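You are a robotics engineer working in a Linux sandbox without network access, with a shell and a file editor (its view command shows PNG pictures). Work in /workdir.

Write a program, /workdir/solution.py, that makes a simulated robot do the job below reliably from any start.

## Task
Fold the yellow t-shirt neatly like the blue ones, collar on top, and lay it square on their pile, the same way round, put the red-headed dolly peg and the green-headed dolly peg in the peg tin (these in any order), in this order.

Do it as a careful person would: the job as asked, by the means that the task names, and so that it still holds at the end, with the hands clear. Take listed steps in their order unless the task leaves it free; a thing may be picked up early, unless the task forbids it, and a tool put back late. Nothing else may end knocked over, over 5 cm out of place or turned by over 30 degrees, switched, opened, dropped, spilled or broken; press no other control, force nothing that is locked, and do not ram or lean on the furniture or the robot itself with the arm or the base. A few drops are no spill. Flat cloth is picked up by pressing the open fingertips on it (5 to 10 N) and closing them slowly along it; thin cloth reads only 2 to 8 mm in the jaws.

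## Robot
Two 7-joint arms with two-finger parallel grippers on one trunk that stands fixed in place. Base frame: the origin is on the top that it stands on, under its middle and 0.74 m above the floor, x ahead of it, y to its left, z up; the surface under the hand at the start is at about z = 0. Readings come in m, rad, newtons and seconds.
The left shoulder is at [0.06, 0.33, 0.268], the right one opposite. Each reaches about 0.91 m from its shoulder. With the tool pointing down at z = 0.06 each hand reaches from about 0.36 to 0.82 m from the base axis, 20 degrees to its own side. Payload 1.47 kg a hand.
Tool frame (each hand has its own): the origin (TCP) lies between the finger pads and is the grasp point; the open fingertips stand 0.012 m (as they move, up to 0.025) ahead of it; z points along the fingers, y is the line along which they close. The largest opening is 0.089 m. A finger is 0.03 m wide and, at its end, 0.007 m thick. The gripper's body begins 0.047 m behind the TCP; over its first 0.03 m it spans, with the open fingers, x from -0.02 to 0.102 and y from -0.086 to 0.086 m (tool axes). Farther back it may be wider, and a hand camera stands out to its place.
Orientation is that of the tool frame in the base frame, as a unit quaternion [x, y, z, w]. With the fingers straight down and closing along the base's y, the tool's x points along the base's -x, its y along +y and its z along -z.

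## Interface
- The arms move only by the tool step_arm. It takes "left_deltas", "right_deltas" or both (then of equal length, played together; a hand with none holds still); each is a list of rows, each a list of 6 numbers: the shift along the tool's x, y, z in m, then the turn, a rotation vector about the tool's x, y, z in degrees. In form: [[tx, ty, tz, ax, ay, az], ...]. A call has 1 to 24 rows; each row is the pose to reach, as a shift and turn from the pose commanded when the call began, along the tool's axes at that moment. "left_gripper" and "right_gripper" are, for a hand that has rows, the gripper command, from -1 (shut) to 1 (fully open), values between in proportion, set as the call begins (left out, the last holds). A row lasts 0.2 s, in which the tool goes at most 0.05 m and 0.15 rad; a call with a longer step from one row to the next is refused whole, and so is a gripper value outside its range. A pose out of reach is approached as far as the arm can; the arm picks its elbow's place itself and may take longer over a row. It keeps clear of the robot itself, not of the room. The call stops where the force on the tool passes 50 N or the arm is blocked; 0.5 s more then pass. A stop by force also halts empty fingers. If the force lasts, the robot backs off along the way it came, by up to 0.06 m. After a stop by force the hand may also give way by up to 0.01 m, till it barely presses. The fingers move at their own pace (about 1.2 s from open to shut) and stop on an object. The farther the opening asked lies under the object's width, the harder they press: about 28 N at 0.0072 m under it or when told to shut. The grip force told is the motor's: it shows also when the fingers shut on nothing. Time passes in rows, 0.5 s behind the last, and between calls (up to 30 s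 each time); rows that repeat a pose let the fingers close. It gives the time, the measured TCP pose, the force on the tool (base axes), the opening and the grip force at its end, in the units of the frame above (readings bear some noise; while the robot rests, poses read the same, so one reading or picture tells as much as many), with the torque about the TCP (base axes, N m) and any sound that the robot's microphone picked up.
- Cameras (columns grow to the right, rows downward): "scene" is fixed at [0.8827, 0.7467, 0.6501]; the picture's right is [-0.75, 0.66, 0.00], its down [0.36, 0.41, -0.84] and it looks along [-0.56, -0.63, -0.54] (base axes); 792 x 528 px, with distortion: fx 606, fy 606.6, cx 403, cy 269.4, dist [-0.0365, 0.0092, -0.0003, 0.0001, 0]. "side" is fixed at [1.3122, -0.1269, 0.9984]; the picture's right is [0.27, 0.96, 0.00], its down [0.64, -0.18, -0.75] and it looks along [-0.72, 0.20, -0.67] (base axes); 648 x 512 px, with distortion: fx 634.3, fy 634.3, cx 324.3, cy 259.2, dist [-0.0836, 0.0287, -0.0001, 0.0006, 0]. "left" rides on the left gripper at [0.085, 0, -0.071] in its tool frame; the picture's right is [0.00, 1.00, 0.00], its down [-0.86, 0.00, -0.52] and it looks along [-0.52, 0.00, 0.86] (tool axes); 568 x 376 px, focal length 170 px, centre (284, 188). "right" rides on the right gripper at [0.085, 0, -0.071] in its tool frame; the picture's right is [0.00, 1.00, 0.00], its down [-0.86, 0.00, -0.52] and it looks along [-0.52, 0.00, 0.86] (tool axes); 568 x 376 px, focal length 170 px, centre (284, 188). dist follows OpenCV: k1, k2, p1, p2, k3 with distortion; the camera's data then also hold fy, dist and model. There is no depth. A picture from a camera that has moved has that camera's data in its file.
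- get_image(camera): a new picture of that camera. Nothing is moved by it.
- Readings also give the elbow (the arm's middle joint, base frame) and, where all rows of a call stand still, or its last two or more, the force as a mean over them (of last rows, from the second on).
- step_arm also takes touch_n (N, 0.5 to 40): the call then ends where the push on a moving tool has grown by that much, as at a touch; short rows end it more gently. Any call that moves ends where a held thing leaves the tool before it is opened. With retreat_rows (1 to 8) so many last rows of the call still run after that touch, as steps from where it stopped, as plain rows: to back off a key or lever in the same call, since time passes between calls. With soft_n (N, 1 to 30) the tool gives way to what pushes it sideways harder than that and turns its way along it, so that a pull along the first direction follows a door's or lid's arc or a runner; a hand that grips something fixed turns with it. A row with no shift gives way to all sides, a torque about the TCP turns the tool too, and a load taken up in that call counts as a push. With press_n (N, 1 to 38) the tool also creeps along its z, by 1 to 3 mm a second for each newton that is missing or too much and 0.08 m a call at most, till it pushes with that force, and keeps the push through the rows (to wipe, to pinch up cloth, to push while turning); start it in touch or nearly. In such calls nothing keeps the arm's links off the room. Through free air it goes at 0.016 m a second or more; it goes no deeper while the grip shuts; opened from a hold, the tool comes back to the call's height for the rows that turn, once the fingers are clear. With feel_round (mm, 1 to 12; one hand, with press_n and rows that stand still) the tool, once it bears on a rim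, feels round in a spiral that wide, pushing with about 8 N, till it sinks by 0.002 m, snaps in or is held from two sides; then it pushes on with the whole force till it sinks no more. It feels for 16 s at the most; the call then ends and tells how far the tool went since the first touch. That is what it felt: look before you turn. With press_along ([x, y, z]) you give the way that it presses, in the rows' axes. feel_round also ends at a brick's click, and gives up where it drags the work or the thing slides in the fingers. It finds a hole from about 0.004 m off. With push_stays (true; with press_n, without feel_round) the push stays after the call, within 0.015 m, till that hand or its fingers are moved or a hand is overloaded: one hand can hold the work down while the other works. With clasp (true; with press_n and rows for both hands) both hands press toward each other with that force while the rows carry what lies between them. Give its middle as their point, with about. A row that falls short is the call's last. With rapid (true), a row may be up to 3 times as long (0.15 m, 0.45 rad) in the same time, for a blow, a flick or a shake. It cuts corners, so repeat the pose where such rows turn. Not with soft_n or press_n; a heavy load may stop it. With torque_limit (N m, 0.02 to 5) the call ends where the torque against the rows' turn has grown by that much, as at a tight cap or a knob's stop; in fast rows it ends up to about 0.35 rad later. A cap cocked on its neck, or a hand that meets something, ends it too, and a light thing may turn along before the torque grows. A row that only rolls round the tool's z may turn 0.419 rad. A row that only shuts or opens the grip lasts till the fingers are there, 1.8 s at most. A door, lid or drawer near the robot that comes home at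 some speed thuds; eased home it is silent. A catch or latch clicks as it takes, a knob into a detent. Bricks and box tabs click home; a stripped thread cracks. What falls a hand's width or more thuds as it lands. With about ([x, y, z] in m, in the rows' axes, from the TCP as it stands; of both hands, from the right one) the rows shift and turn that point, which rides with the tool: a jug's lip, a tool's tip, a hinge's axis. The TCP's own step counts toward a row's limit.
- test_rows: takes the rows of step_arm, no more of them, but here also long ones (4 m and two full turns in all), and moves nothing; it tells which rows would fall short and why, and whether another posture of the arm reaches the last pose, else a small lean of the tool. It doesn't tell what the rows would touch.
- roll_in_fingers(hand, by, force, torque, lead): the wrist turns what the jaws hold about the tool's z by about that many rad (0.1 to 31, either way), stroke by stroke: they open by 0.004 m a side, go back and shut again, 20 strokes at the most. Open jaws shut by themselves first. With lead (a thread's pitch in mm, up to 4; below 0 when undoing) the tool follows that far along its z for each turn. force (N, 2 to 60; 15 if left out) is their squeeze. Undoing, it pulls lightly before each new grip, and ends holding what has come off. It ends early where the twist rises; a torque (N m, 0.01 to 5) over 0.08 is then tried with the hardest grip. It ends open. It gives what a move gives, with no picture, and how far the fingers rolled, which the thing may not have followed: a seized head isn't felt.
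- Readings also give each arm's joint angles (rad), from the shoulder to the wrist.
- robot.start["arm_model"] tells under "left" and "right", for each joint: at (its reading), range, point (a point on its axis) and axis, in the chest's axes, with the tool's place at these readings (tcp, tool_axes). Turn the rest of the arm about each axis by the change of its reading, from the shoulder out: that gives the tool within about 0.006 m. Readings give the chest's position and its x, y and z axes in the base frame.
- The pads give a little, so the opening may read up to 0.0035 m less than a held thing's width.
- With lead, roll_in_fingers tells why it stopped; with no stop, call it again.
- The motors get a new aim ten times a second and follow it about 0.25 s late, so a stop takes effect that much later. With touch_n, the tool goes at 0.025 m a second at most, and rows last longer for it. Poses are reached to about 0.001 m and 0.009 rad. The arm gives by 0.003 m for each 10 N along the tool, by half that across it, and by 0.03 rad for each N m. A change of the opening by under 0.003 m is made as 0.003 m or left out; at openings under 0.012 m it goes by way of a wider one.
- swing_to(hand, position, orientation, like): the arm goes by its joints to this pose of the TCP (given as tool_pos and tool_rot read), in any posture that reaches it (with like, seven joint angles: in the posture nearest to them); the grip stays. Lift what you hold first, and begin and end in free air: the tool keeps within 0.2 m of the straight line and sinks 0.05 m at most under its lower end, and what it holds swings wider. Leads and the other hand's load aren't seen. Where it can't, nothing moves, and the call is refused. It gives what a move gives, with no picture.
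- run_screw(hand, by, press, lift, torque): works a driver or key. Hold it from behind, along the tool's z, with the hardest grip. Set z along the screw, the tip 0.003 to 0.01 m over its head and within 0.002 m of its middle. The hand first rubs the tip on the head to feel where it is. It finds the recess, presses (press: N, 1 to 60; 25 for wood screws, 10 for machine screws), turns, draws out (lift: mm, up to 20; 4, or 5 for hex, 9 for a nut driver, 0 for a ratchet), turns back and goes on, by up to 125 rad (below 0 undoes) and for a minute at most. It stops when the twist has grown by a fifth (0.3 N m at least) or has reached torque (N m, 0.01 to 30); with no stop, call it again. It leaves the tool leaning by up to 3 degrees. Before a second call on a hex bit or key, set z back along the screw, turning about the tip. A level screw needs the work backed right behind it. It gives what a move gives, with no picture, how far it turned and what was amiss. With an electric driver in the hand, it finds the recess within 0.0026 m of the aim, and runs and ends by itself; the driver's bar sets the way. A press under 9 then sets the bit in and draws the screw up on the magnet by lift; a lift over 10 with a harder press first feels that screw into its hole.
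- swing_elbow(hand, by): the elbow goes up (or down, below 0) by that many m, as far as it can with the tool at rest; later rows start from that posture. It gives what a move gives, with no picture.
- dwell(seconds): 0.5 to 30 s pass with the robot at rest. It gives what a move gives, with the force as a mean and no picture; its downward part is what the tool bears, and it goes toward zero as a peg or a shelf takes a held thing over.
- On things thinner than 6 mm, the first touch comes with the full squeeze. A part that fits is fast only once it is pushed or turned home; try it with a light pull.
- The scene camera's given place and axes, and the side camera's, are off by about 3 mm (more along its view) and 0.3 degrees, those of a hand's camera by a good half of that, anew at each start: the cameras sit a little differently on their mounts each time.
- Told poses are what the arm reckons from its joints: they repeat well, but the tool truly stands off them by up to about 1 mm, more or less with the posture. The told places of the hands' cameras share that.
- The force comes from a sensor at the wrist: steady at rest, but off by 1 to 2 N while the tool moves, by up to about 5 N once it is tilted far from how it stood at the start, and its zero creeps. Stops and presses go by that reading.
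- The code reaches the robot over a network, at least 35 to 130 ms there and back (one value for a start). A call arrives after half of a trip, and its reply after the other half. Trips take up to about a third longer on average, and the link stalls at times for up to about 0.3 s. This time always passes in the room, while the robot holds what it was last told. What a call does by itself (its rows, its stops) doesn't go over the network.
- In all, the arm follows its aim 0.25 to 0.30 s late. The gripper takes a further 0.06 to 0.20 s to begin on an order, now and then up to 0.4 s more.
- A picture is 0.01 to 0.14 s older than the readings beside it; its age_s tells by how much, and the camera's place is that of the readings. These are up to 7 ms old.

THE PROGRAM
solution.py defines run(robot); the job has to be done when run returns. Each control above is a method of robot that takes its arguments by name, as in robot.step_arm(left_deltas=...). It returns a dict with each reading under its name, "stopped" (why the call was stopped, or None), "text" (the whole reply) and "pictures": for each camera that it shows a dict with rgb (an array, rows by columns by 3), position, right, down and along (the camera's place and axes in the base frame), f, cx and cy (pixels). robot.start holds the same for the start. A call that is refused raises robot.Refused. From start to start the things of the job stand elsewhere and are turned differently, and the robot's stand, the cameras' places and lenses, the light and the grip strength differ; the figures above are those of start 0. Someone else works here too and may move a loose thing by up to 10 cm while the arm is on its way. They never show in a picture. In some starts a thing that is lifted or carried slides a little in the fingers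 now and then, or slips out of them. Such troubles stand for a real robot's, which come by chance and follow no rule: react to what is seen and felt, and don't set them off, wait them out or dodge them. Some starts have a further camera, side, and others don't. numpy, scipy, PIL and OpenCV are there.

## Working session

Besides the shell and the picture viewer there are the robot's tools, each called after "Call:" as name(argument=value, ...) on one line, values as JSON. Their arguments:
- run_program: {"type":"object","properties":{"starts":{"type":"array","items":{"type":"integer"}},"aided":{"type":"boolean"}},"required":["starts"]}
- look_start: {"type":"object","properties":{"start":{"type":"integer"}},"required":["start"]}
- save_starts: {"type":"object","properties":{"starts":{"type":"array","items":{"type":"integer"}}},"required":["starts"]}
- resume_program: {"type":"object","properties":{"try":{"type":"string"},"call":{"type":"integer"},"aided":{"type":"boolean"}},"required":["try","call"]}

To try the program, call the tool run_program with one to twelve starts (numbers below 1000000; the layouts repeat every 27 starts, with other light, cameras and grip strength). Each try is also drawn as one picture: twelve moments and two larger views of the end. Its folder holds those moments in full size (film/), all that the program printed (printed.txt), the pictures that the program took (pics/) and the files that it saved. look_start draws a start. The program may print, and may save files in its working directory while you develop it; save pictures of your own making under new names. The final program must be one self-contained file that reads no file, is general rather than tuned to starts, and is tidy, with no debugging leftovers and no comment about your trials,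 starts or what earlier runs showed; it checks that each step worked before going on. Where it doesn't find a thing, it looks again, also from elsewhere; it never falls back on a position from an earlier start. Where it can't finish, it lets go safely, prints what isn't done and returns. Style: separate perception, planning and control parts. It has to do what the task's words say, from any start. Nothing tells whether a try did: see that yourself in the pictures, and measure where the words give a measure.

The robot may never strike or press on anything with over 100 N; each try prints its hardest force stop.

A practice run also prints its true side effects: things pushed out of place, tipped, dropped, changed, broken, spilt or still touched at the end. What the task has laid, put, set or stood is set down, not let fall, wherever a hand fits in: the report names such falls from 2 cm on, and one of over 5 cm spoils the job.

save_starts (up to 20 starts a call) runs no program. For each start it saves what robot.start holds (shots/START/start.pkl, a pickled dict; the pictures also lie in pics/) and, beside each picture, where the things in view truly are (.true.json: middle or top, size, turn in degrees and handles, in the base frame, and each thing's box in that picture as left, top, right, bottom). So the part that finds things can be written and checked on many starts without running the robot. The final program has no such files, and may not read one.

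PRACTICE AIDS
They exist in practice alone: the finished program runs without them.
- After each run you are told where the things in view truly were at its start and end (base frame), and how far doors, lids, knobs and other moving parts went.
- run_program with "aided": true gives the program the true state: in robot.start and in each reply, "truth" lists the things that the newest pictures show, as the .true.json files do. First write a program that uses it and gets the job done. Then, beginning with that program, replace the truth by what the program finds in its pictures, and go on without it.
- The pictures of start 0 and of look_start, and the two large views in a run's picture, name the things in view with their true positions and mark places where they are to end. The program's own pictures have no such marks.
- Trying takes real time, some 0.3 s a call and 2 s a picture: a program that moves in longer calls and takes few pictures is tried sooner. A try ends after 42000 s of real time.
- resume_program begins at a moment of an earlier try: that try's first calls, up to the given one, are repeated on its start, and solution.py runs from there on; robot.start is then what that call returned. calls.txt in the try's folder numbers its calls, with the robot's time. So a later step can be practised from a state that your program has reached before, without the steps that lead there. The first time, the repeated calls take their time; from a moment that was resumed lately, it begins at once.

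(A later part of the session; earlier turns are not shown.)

View /workdir/tmp/a.png

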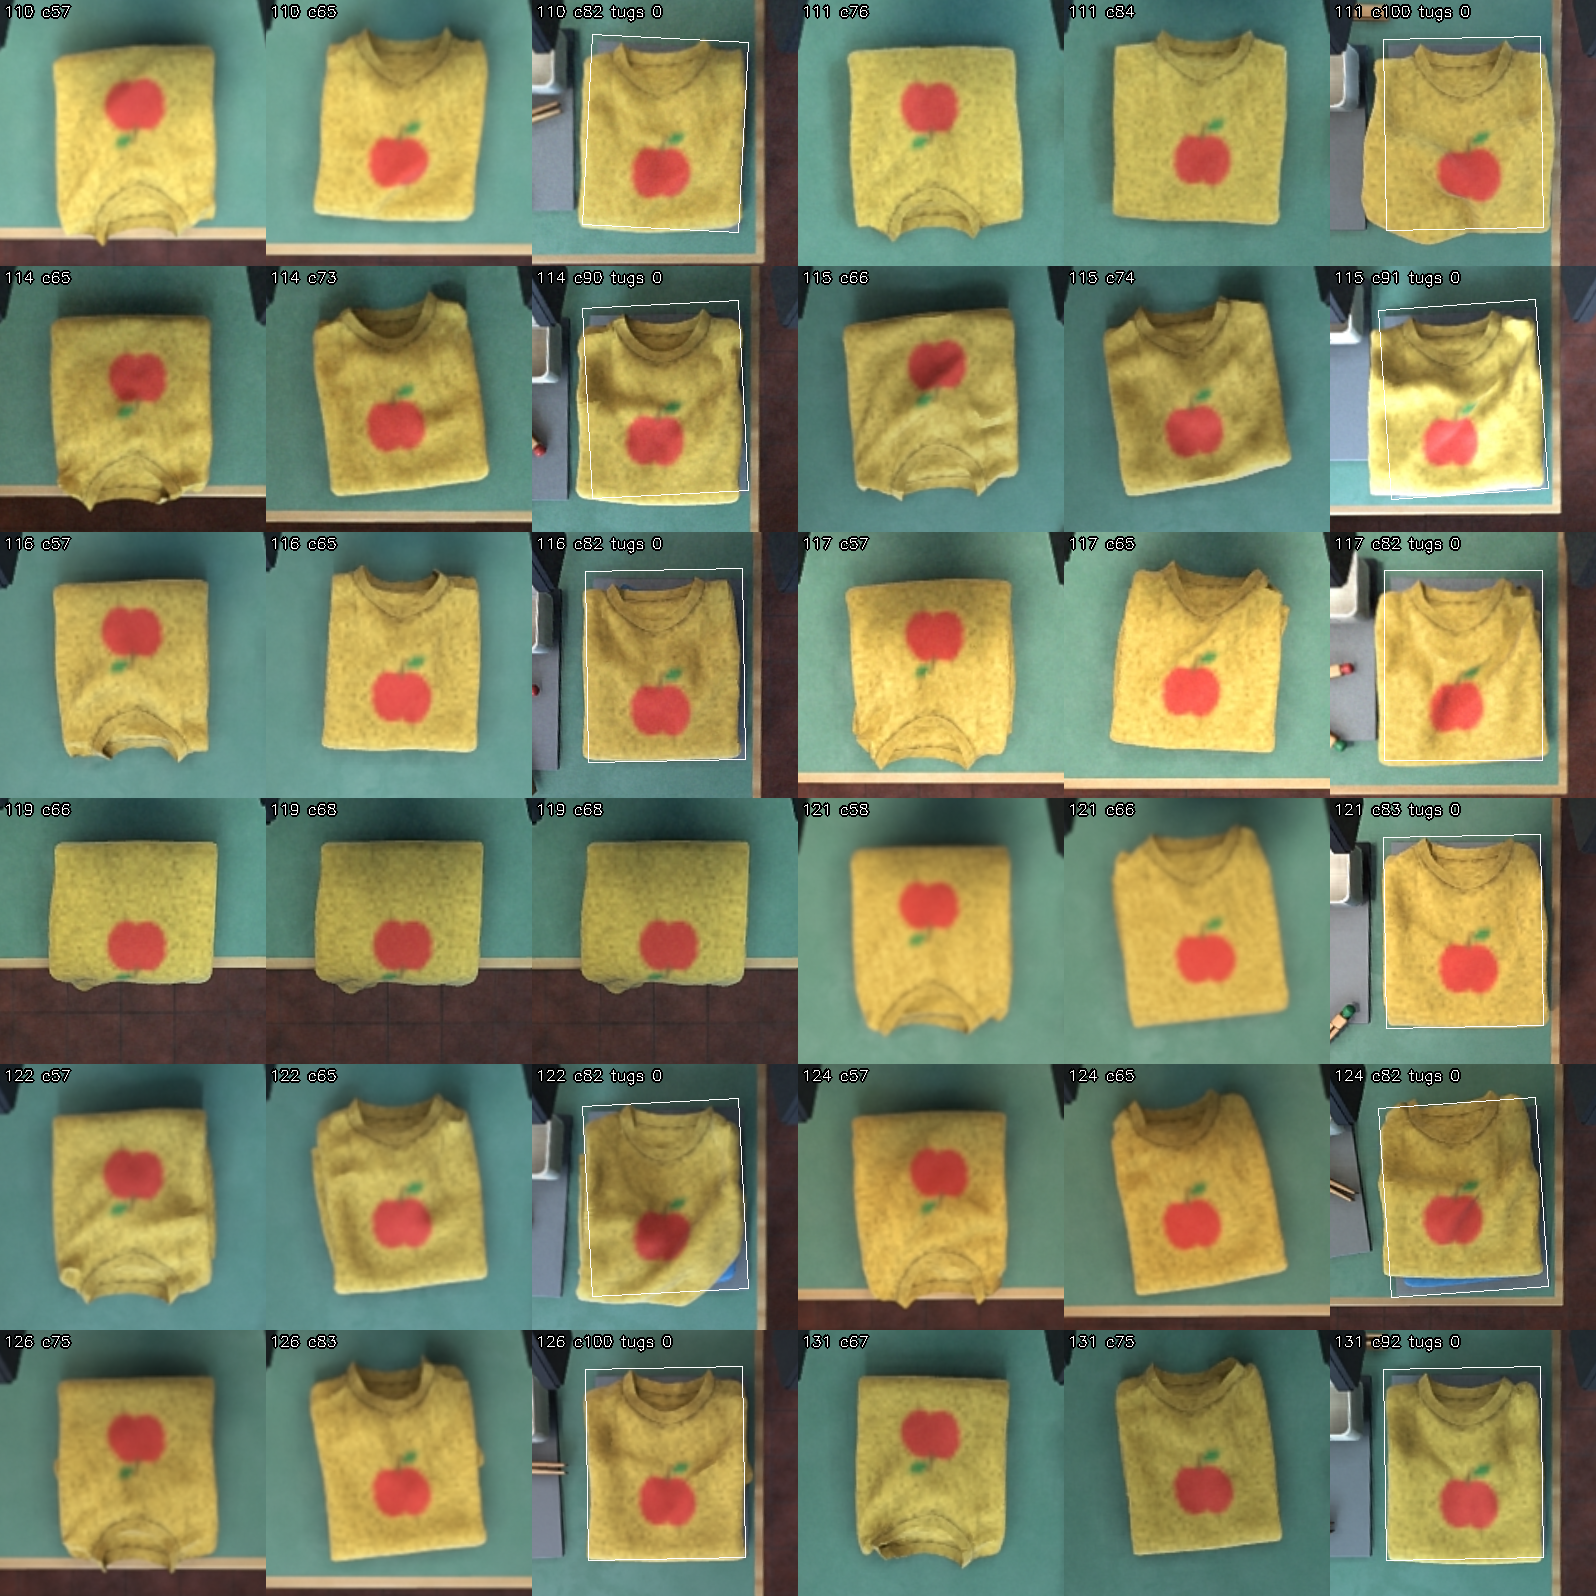

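```bash
cd /workdir && wc -l src/*.py && cat src/1_geometry.py src/2_perception.py
```

```text
  100 src/1_geometry.py
  309 src/2_perception.py
  347 src/3_planning.py
  174 src/4_control.py
  365 src/5_job.py
 1295 total
"""Fold the yellow t-shirt, lay it on the pile of blue ones, then put both dolly pegs in the tin.

The shirt is stretched out by its sleeves, laid flat on its front by its hem, folded in from both
sides and then in half, turned round on the table, and carried to the pile with both hands.

Lengths are metres in the base frame, angles are degrees. A pose is the array
[x, y, z, yaw, lean_x, lean_y]: the tool turned by yaw about the vertical and then tipped from
straight down, so that its fingers point along the lean. The fingers close across the yaw, and the
hand's camera sits on the side opposite to it.
"""
from dataclasses import dataclass

import cv2
import numpy as np
from scipy import ndimage, stats
from scipy.spatial.transform import Rotation

HANDS = ('left', 'right')
SHOULDER = {'left': np.array([0.06, 0.33, 0.268]), 'right': np.array([0.06, -0.33, 0.268])}
AHEAD = np.array([1.0, 0.0])
FULL_OPENING = 0.089
FINGERTIP = 0.025  # how far the nearly shut fingertips stand ahead of the tool's origin

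SHIRT_LENGTH, SHIRT_WIDTH, COLLAR_WIDTH = 0.437, 0.32, 0.104
PRINT_TO_COLLAR = 0.158
FOLD_LOSS = 0.027  # the length of cloth that goes into the round of a thick fold
PILE_TOP, PILE_AREA = 0.05, 0.041
TIN_LENGTH, TIN_WIDTH, TIN_RIM, TIN_FLOOR = 0.125, 0.085, 0.053, 0.012
PEG_LENGTH, PEG_WIDTH, PEG_HEIGHT = 0.09, 0.016, 0.016
PEG_COLOURS = ('red', 'green')


class Trouble(Exception):
    """A step did not work out."""


# ======================================================================================= geometry

def unit(vector):
    return np.asarray(vector, float) / np.linalg.norm(vector)


def heading(vector):
    return float(np.degrees(np.arctan2(vector[1], vector[0])))


def direction(angle):
    return np.array([np.cos(np.radians(angle)), np.sin(np.radians(angle))])


def left_of(vector):
    return np.array([-vector[1], vector[0]])


def near_angle(angle, reference, period=360):
    """The equivalent of an angle that lies nearest to the reference."""
    return reference + (angle - reference + period / 2) % period - period / 2


@dataclass
class Box:
    """A level rectangle; its length runs along the axis."""
    centre: np.ndarray
    axis: np.ndarray
    length: float
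    width: float

    def at(self, along, across=0.0):
        return self.centre + along * self.axis + across * left_of(self.axis)

    def local(self, points):
        return (points - self.centre) @ np.array([self.axis, left_of(self.axis)]).T

    def distance(self, points):
        """Distance from the outline, negative inside."""
        beyond = np.abs(self.local(points)) - [self.length / 2, self.width / 2]
        return np.linalg.norm(np.maximum(beyond, 0), axis=-1) + np.minimum(beyond.max(axis=-1), 0)


def pose(xy, z, yaw, lean=(0, 0)):
    return np.array([xy[0], xy[1], z, yaw, lean[0], lean[1]], float)


def shifted(start, xy=(0, 0), z=0.0):
    return start + pose(xy, z, 0)


def lean_rotation(lean):
    return Rotation.from_rotvec([lean[1], -lean[0], 0], degrees=True)


def orientation(tool):
    fingers_down = Rotation.from_euler('y', 180, degrees=True)
    return lean_rotation(tool[4:]) * Rotation.from_euler('z', tool[3], degrees=True) * fingers_down


def bearing(hand, xy):
    return heading(xy[:2] - SHOULDER[hand][:2])


# ===================================================================================== perception

class TopView:
    """A hand camera's picture laid onto a level plane.

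    red and blue are log ratios to green, light is log green. All three are taken relative to the
    table top in the same picture, which cancels exposure and colour cast.
    """

    def __init__(self, picture, height, around=None, radius=0.15, cell=0.002):
        low, high = ((0.0, -0.65), (0.85, 0.8)) if around is None else (around - radius, around + radius)
        self.cell = cell
        self.points = np.dstack(np.meshgrid(np.arange(low[0], high[0], cell),
                                            np.arange(low[1], high[1], cell), indexing='ij'))
        rays = np.dstack([self.points, np.full(self.points.shape[:2], height)]) - picture['position']
        depth = np.maximum(rays @ picture['along'], 1e-6)
        column = (picture['f'] * (rays @ picture['right']) / depth + picture['cx']).astype('f4')
        row = (picture['f'] * (rays @ picture['down']) / depth + picture['cy']).astype('f4')
        rows, columns = picture['rgb'].shape[:2]
        self.seen = (column >= 0) & (column <= columns - 1) & (row >= 0) & (row <= rows - 1)
        colours = cv2.remap(self._relative_colours(picture['rgb']), column, row, cv2.INTER_LINEAR)
        self.red, self.blue, self.light = np.moveaxis(colours, -1, 0)

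    @staticmethod
    def _relative_colours(rgb):
        red, green, blue = np.moveaxis(np.log(cv2.GaussianBlur(rgb.astype('f4'), (0, 0), 0.7) + 4), -1, 0)
        colours = np.dstack([red - green, blue - green, green])
        sample = colours[::3, ::3].reshape(-1, 3)
        table = sample[(sample[:, 0] < -0.15) & (sample[:, 1] < 0.06) & (sample[:, 1] > -0.3)]
        if len(table) < 100:
            raise Trouble('the table top is not in view')
        return colours - np.median(table, axis=0)

    def bare_table(self):
        return self.seen & (np.abs(self.red) < 0.19) & (np.abs(self.blue) < 0.16)

    def plain_ground(self):
        """1 where there is neither wood nor wicker, yellow cloth or floor."""
        return (self.seen & (self.red - self.blue < 0.5)).astype(float)

    def sample(self, layer, points):
        index = (points - self.points[0, 0]) / self.cell
        return ndimage.map_coordinates(layer, np.moveaxis(index, -1, 0), order=1)


def opened(mask, size):
    return cv2.morphologyEx(mask.astype('u1'), cv2.MORPH_OPEN, np.ones((size, size), 'u1')) > 0


def grown(mask, size):
    return cv2.dilate(mask.astype('u1'), np.ones((size, size), 'u1')) > 0


def blobs(view, mask, smallest, largest=np.inf):
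    """The connected parts of a mask within a range of areas, largest first."""
    _, labels, sizes, _ = cv2.connectedComponentsWithStats(mask.astype('u1'))
    areas = sizes[1:, cv2.CC_STAT_AREA] * view.cell ** 2
    return [labels == index + 1 for index in np.argsort(-areas) if smallest <= areas[index] <= largest]


def extent(points, origin, way, half_width=0.012):
    """How far the points reach from the origin in a narrow lane along the given way."""
    along, across = Box(origin, way, 0, 0).local(points).T
    lane = along[np.abs(across) < half_width]
    return float(np.percentile(lane, 99.5)) if len(lane) else 0.0


def fit_edge(points, origin, way, span):
    """The distance from the origin of the edge that faces the given way, and the angle it is turned by."""
    lanes = np.linspace(-span / 2, span / 2, 9)
    reach = [extent(points, origin + lane * left_of(way), way, span / 16) for lane in lanes]
    slope, offset = stats.siegelslopes(reach, lanes)
    return offset, -np.degrees(np.arctan(slope))


def fit_box(points, axis, spread=30):
    """The rectangle that the points fill, spurs left out; its axis is within the spread of the given one."""
    sample = points[::max(1, len(points) // 3000) | 1]

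    def box_at(angle):
        frame = Box(np.zeros(2), direction(angle), 0, 0)
        low, high = np.percentile(frame.local(sample), [1.5, 98.5], axis=0)
        return Box(frame.at(*(low + high) / 2), frame.axis, *(high - low) / 0.97)

    boxes = (box_at(heading(axis) + turn) for turn in np.arange(-spread, spread + 1, 3))
    box = min(boxes, key=lambda box: box.length * box.width)
    turns = [fit_edge(points, box.centre, side * left_of(box.axis), 0.7 * box.length)[1] for side in (1, -1)]
    return box_at(heading(box.axis) + np.clip(np.mean(turns), -6, 6))


def extreme(points, way):
    reach = points @ way
    return points[reach > reach.max() - 0.002].mean(axis=0)


@dataclass
class Cloth:
    """The yellow shirt's footprint, and the middle of the print on its front if that shows."""
    points: np.ndarray
    area: float
    print_at: np.ndarray


def cloth_mask(view):
    """The largest patch of yellow, with its creases and its print. Wood and wicker are redder."""
    yellow = opened((view.blue < np.minimum(-0.33, -0.78 * view.red)) & (view.red > 0.2), 3)
    patches = blobs(view, ~opened(~yellow, 5), 0.005)
    return ndimage.binary_fill_holes(patches[0]) if patches else np.zeros_like(view.seen)


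def find_cloth(picture, height):
    view = TopView(picture, height)
    mask = cloth_mask(view)
    if not mask.any():
        return None
    prints = blobs(view, mask & (view.red > 0.9), 0.001)
    return Cloth(view.points[mask], mask.sum() * view.cell ** 2, view.points[prints[0]].mean(axis=0) if prints else None)


def corner_at(cloth, tip):
    """A corner of the footprint and the way that it points."""
    corner = cloth.points[np.linalg.norm(cloth.points - tip, axis=1) < 0.028]
    return tip, unit(tip - corner.mean(axis=0))


def find_tips(cloth):
    """The two corners of a heap that lie farthest apart, the right or near one first."""
    hull = cv2.convexHull(cloth.points.astype('f4'))[:, 0].astype(float)
    spans = np.linalg.norm(hull[:, None] - hull[None], axis=-1)
    ends = hull[list(np.unravel_index(spans.argmax(), spans.shape))]
    return [corner_at(cloth, tip) for tip in sorted(ends, key=sum)]


def find_hem(cloth):
    """The straight edge far from the robot, as a box of no length that faces outward, or None."""
    far = cloth.points[cloth.points[:, 0] > cloth.points[:, 0].max() - 0.1]
    left, right = extreme(far, direction(45)), extreme(far, direction(-45))
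    width = np.linalg.norm(left - right)
    if not 0.14 < width < SHIRT_WIDTH + 0.03:
        return None
    middle, outward = (left + right) / 2, -left_of(left - right) / width
    bulge, turn = fit_edge(cloth.points, middle - 0.05 * outward, outward, 0.8 * width)
    if abs(bulge - 0.05) > 0.02 or abs(turn) > 10 or abs(heading(outward)) > 25:
        return None
    return Box(middle, outward, 0, width)


def find_body(cloth):
    """The shirt at full length on its front, as a box along its middle from collar to hem, or None."""
    hem = find_hem(cloth)
    if hem is None or cloth.print_at is not None:
        return None
    offset, turn = fit_edge(cloth.points, hem.at(-0.05), hem.axis, 0.8 * hem.width)
    hem = Box(hem.at(offset - 0.05), direction(heading(hem.axis) + turn), 0, hem.width)
    local = hem.local(cloth.points)
    top = local[local[:, 0] < local[:, 0].min() + 0.04]
    collar = np.array([top[:, 0].min(), top[:, 1].mean()])
    halves = [top[side * (top[:, 1] - collar[1]) > 0.015] for side in (1, -1)]
    if all(len(half) for half in halves):
        left, right = (extreme(half, -AHEAD) for half in halves)
        if abs(left[1] - right[1] - COLLAR_WIDTH) < 0.025:
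            collar = (left + right) / 2
    if abs(collar[0] + SHIRT_LENGTH) > 0.035:
        return None
    return Box(hem.at(collar[0] / 2, collar[1]), hem.axis, -collar[0], hem.width)


def side_reach(cloth, body, side):
    """How far the cloth reaches out from the body's middle line, at several places from shoulder to hem."""
    places = np.linspace(0.05 - body.length / 2, body.length / 2 - 0.02, 14)
    return np.array([extent(cloth.points, body.at(along), side * left_of(body.axis)) for along in places])


def off_centre(cloth, body, along):
    """How far the middle of the cloth lies to the left of the body's middle line at a place along it."""
    left, right = (extent(cloth.points, body.at(along), side * left_of(body.axis), 0.02) for side in (1, -1))
    return (left - right) / 2


def find_packet(cloth):
    """The folded shirt, front up, its axis running from the collar to the fold, or None."""
    if cloth.print_at is None:
        return None
    box = fit_box(cloth.points, cloth.print_at - cloth.points.mean(axis=0))
    if not (0.17 < box.length < 0.28 and 0.15 < box.width < 0.24 and cloth.area > 0.85 * box.length * box.width):
        return None
    fold, _ = fit_edge(cloth.points, box.centre, box.axis, 0.75 * box.width)
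    collar = np.mean([extent(cloth.points, box.at(0, side * COLLAR_WIDTH / 2), -box.axis, 0.02) for side in (1, -1)])
    return Box(box.at((fold - collar) / 2), box.axis, fold + collar, box.width)


def top_length(cloth, packet):
    """From the packet's fold to the points of its collar, which are too thin to be measured themselves."""
    return (packet.at(packet.length / 2) - cloth.print_at) @ packet.axis + PRINT_TO_COLLAR


def find_room(picture):
    """The x of the table's far edge, and points of what stands on the table besides the shirt."""
    view = TopView(picture, 0.0)
    x, y = np.moveaxis(view.points, -1, 0)
    clear = opened(view.bare_table(), 3) | grown(cloth_mask(view), 9)
    end = x[:, 0][(clear & (np.abs(y) < 0.2)).sum(axis=1) * view.cell > 0.15].max()
    taken = opened(view.seen & ~clear, 4) & (x > 0.18) & (x < end - 0.012)
    return end + 0.012, view.points[taken & grown(~taken, 3)]


def find_free_table(picture):
    """Points on the bare table, with their distances from everything else."""
    view = TopView(picture, 0.0, cell=0.004)
    free = ~opened(~view.bare_table(), 2)
    return view.points[free], ndimage.distance_transform_edt(free)[free] * view.cell


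def find_pile(picture):
    """The top blue shirt, its axis running from the collar to the fold."""
    view = TopView(picture, PILE_TOP - 0.01)
    blue = opened((view.blue - view.red > 0.25) & (view.blue > 0.1), 5)
    for mask in blobs(view, blue, 0.75 * PILE_AREA, 1.4 * PILE_AREA):
        points = view.points[ndimage.binary_fill_holes(mask)]
        box = fit_box(points, AHEAD, 45)
        if box.width > box.length:
            box = fit_box(points, left_of(box.axis), 3)
        if len(points) * view.cell ** 2 < 0.85 * box.length * box.width or box.length > 1.5 * box.width:
            continue
        along = box.local(points)[:, 0]
        if (along > along.max() - 0.018).sum() < (along < along.min() + 0.018).sum():
            box.axis, along = -box.axis, -along
        # The thin collar points and the rounded sides read a little small.
        collar, fold = along.min() - 0.008, np.percentile(along, 99.7) + 0.002
        return Box(box.at((collar + fold) / 2), box.axis, fold - collar, box.width + 0.007)
    return None


def tin_silhouette(tin, camera):
    """What the tin covers in the plane of its rim, the outer walls that face the camera included."""
    half, nadir = np.array([tin.length, tin.width]) / 2, tin.local(camera[:2])
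    shrink = (camera[2] - TIN_RIM) / (camera[2] - TIN_FLOOR)
    low = np.minimum(-half, nadir - (half + nadir) * shrink)
    high = np.maximum(half, nadir + (half - nadir) * shrink)
    return Box(tin.at(*(low + high) / 2), tin.axis, *(high - low))


def find_tin(picture, earlier=None):
    """The tin, found by its pale outline round a warm-coloured floor; only about as it stood earlier, if given."""
    view = TopView(picture, TIN_RIM, earlier and earlier.centre, radius=0.2, cell=0.003)
    pale = np.clip(2 - np.abs(view.red - 0.33) / 0.13, 0, 1) * np.clip(2 - np.abs(view.blue - 0.05) / 0.13, 0, 1)
    shine = (pale * np.clip(view.light + 0.9, 0, 1.6)).astype('f4')
    warm = (np.clip((view.red - view.blue - 0.14) / 0.1, 0, 1) * (view.blue > -0.3) * (view.red < 0.7)).astype('f4')
    offsets = np.dstack(np.meshgrid(*[np.arange(-31, 32) * view.cell] * 2, indexing='ij'))

    def match(guess, angle):
        outline = tin_silhouette(Box(guess, direction(angle), TIN_LENGTH, TIN_WIDTH), picture['position'])
        depth = outline.distance(guess + offsets)
        rim, outside, inside = (np.exp(-((depth - at) / 0.0025) ** 2) for at in (-0.003, 0.004, -0.025))
        scores = (cv2.filter2D(shine, -1, (rim / rim.sum() - outside / outside.sum()).astype('f4'))
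                  * cv2.filter2D(warm, -1, (inside / inside.sum()).astype('f4')))
        return scores.max(), angle, view.points[np.unravel_index(scores.argmax(), scores.shape)]

    if earlier is None:
        _, angle, centre = max(match(np.asarray(picture['position'][:2]), angle) for angle in range(0, 180, 12))
    else:
        angle, centre = heading(earlier.axis), earlier.centre
    score, angle, centre = max(match(centre, angle + step) for step in range(-6, 7, 2))
    return Box(centre, direction(angle), TIN_LENGTH, TIN_WIDTH) if score > 0.15 else None


def find_heads(view, colour):
    """The places of small balls of a peg head's colour that have plain ground round them."""
    mask = view.red > 0.8 if colour == 'red' else (view.red < -0.1) & (view.red + view.blue < -0.22)
    _, _, sizes, middles = cv2.connectedComponentsWithStats(mask.astype('u1'))
    areas = sizes[:, cv2.CC_STAT_AREA] * view.cell ** 2
    heads = view.points[0, 0] + middles[(areas > 3e-5) & (areas < 6e-4), ::-1] * view.cell
    ring = 0.018 * direction(np.arange(0, 360, 20)).T
    return heads[view.sample(view.plain_ground(), heads[:, None] + ring).mean(axis=1) > 0.5]


def find_peg(picture, colour, near=None):
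    """The peg with a head of this colour: a wooden bar on plain ground. Its axis points to the head."""
    view = TopView(picture, PEG_HEIGHT, near, radius=0.16, cell=0.002 if near is None else 0.001)
    wood = np.clip((view.red - view.blue - 0.3) / 0.2, 0, 1) * (view.blue > -0.38) * (view.red < 0.8)
    ground = view.plain_ground()
    angles = np.radians(np.arange(0, 360, 3))[:, None, None]
    back = np.linspace(0.012, 0.074, 14)[:, None]

    def share(layer, head, *sides):
        x = head[0] - back * np.cos(angles) - np.array(sides) * np.sin(angles)
        y = head[1] - back * np.sin(angles) + np.array(sides) * np.cos(angles)
        return view.sample(layer, np.stack([x, y], axis=-1)).mean(axis=(1, 2))

    best, found = 0.3, None
    for head in find_heads(view, colour):
        scores = share(wood, head, -0.005, 0, 0.005) * share(ground, head, -0.018) * share(ground, head, 0.018)
        if scores.max() > best:
            best, axis = scores.max(), direction(np.degrees(angles.flat[scores.argmax()]))
            found = Box(head - (PEG_LENGTH - PEG_WIDTH) / 2 * axis, axis, PEG_LENGTH, PEG_WIDTH)
    if found is None:
        return None
    body = view.points[(wood > 0.5) & (found.distance(view.points) < 0.007)]
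    slope, offset = np.polyfit(*found.local(body).T, 1)
    return Box(found.at(0, offset), unit(found.at(1, slope) - found.at(0, 0)), PEG_LENGTH, PEG_WIDTH)


def heads_in_tin(picture, tin):
    """Where the heads of the pegs in the tin lie, by colour. They look paler in the light that its walls reflect."""
    view = TopView(picture, TIN_FLOOR + PEG_WIDTH / 2, tin.centre, radius=0.1, cell=0.001)
    inside = view.seen & (tin.distance(view.points) < 0)
    masks = {'red': (view.red > 0.7) & (view.red + view.blue > 0.65), 'green': (view.red < 0.15) & (view.red + view.blue < 0.02)}
    return {colour: view.points[head].mean(axis=0)
            for colour, mask in masks.items() for head in blobs(view, opened(mask & inside, 4), 4e-5, 4e-4)[:1]}
```

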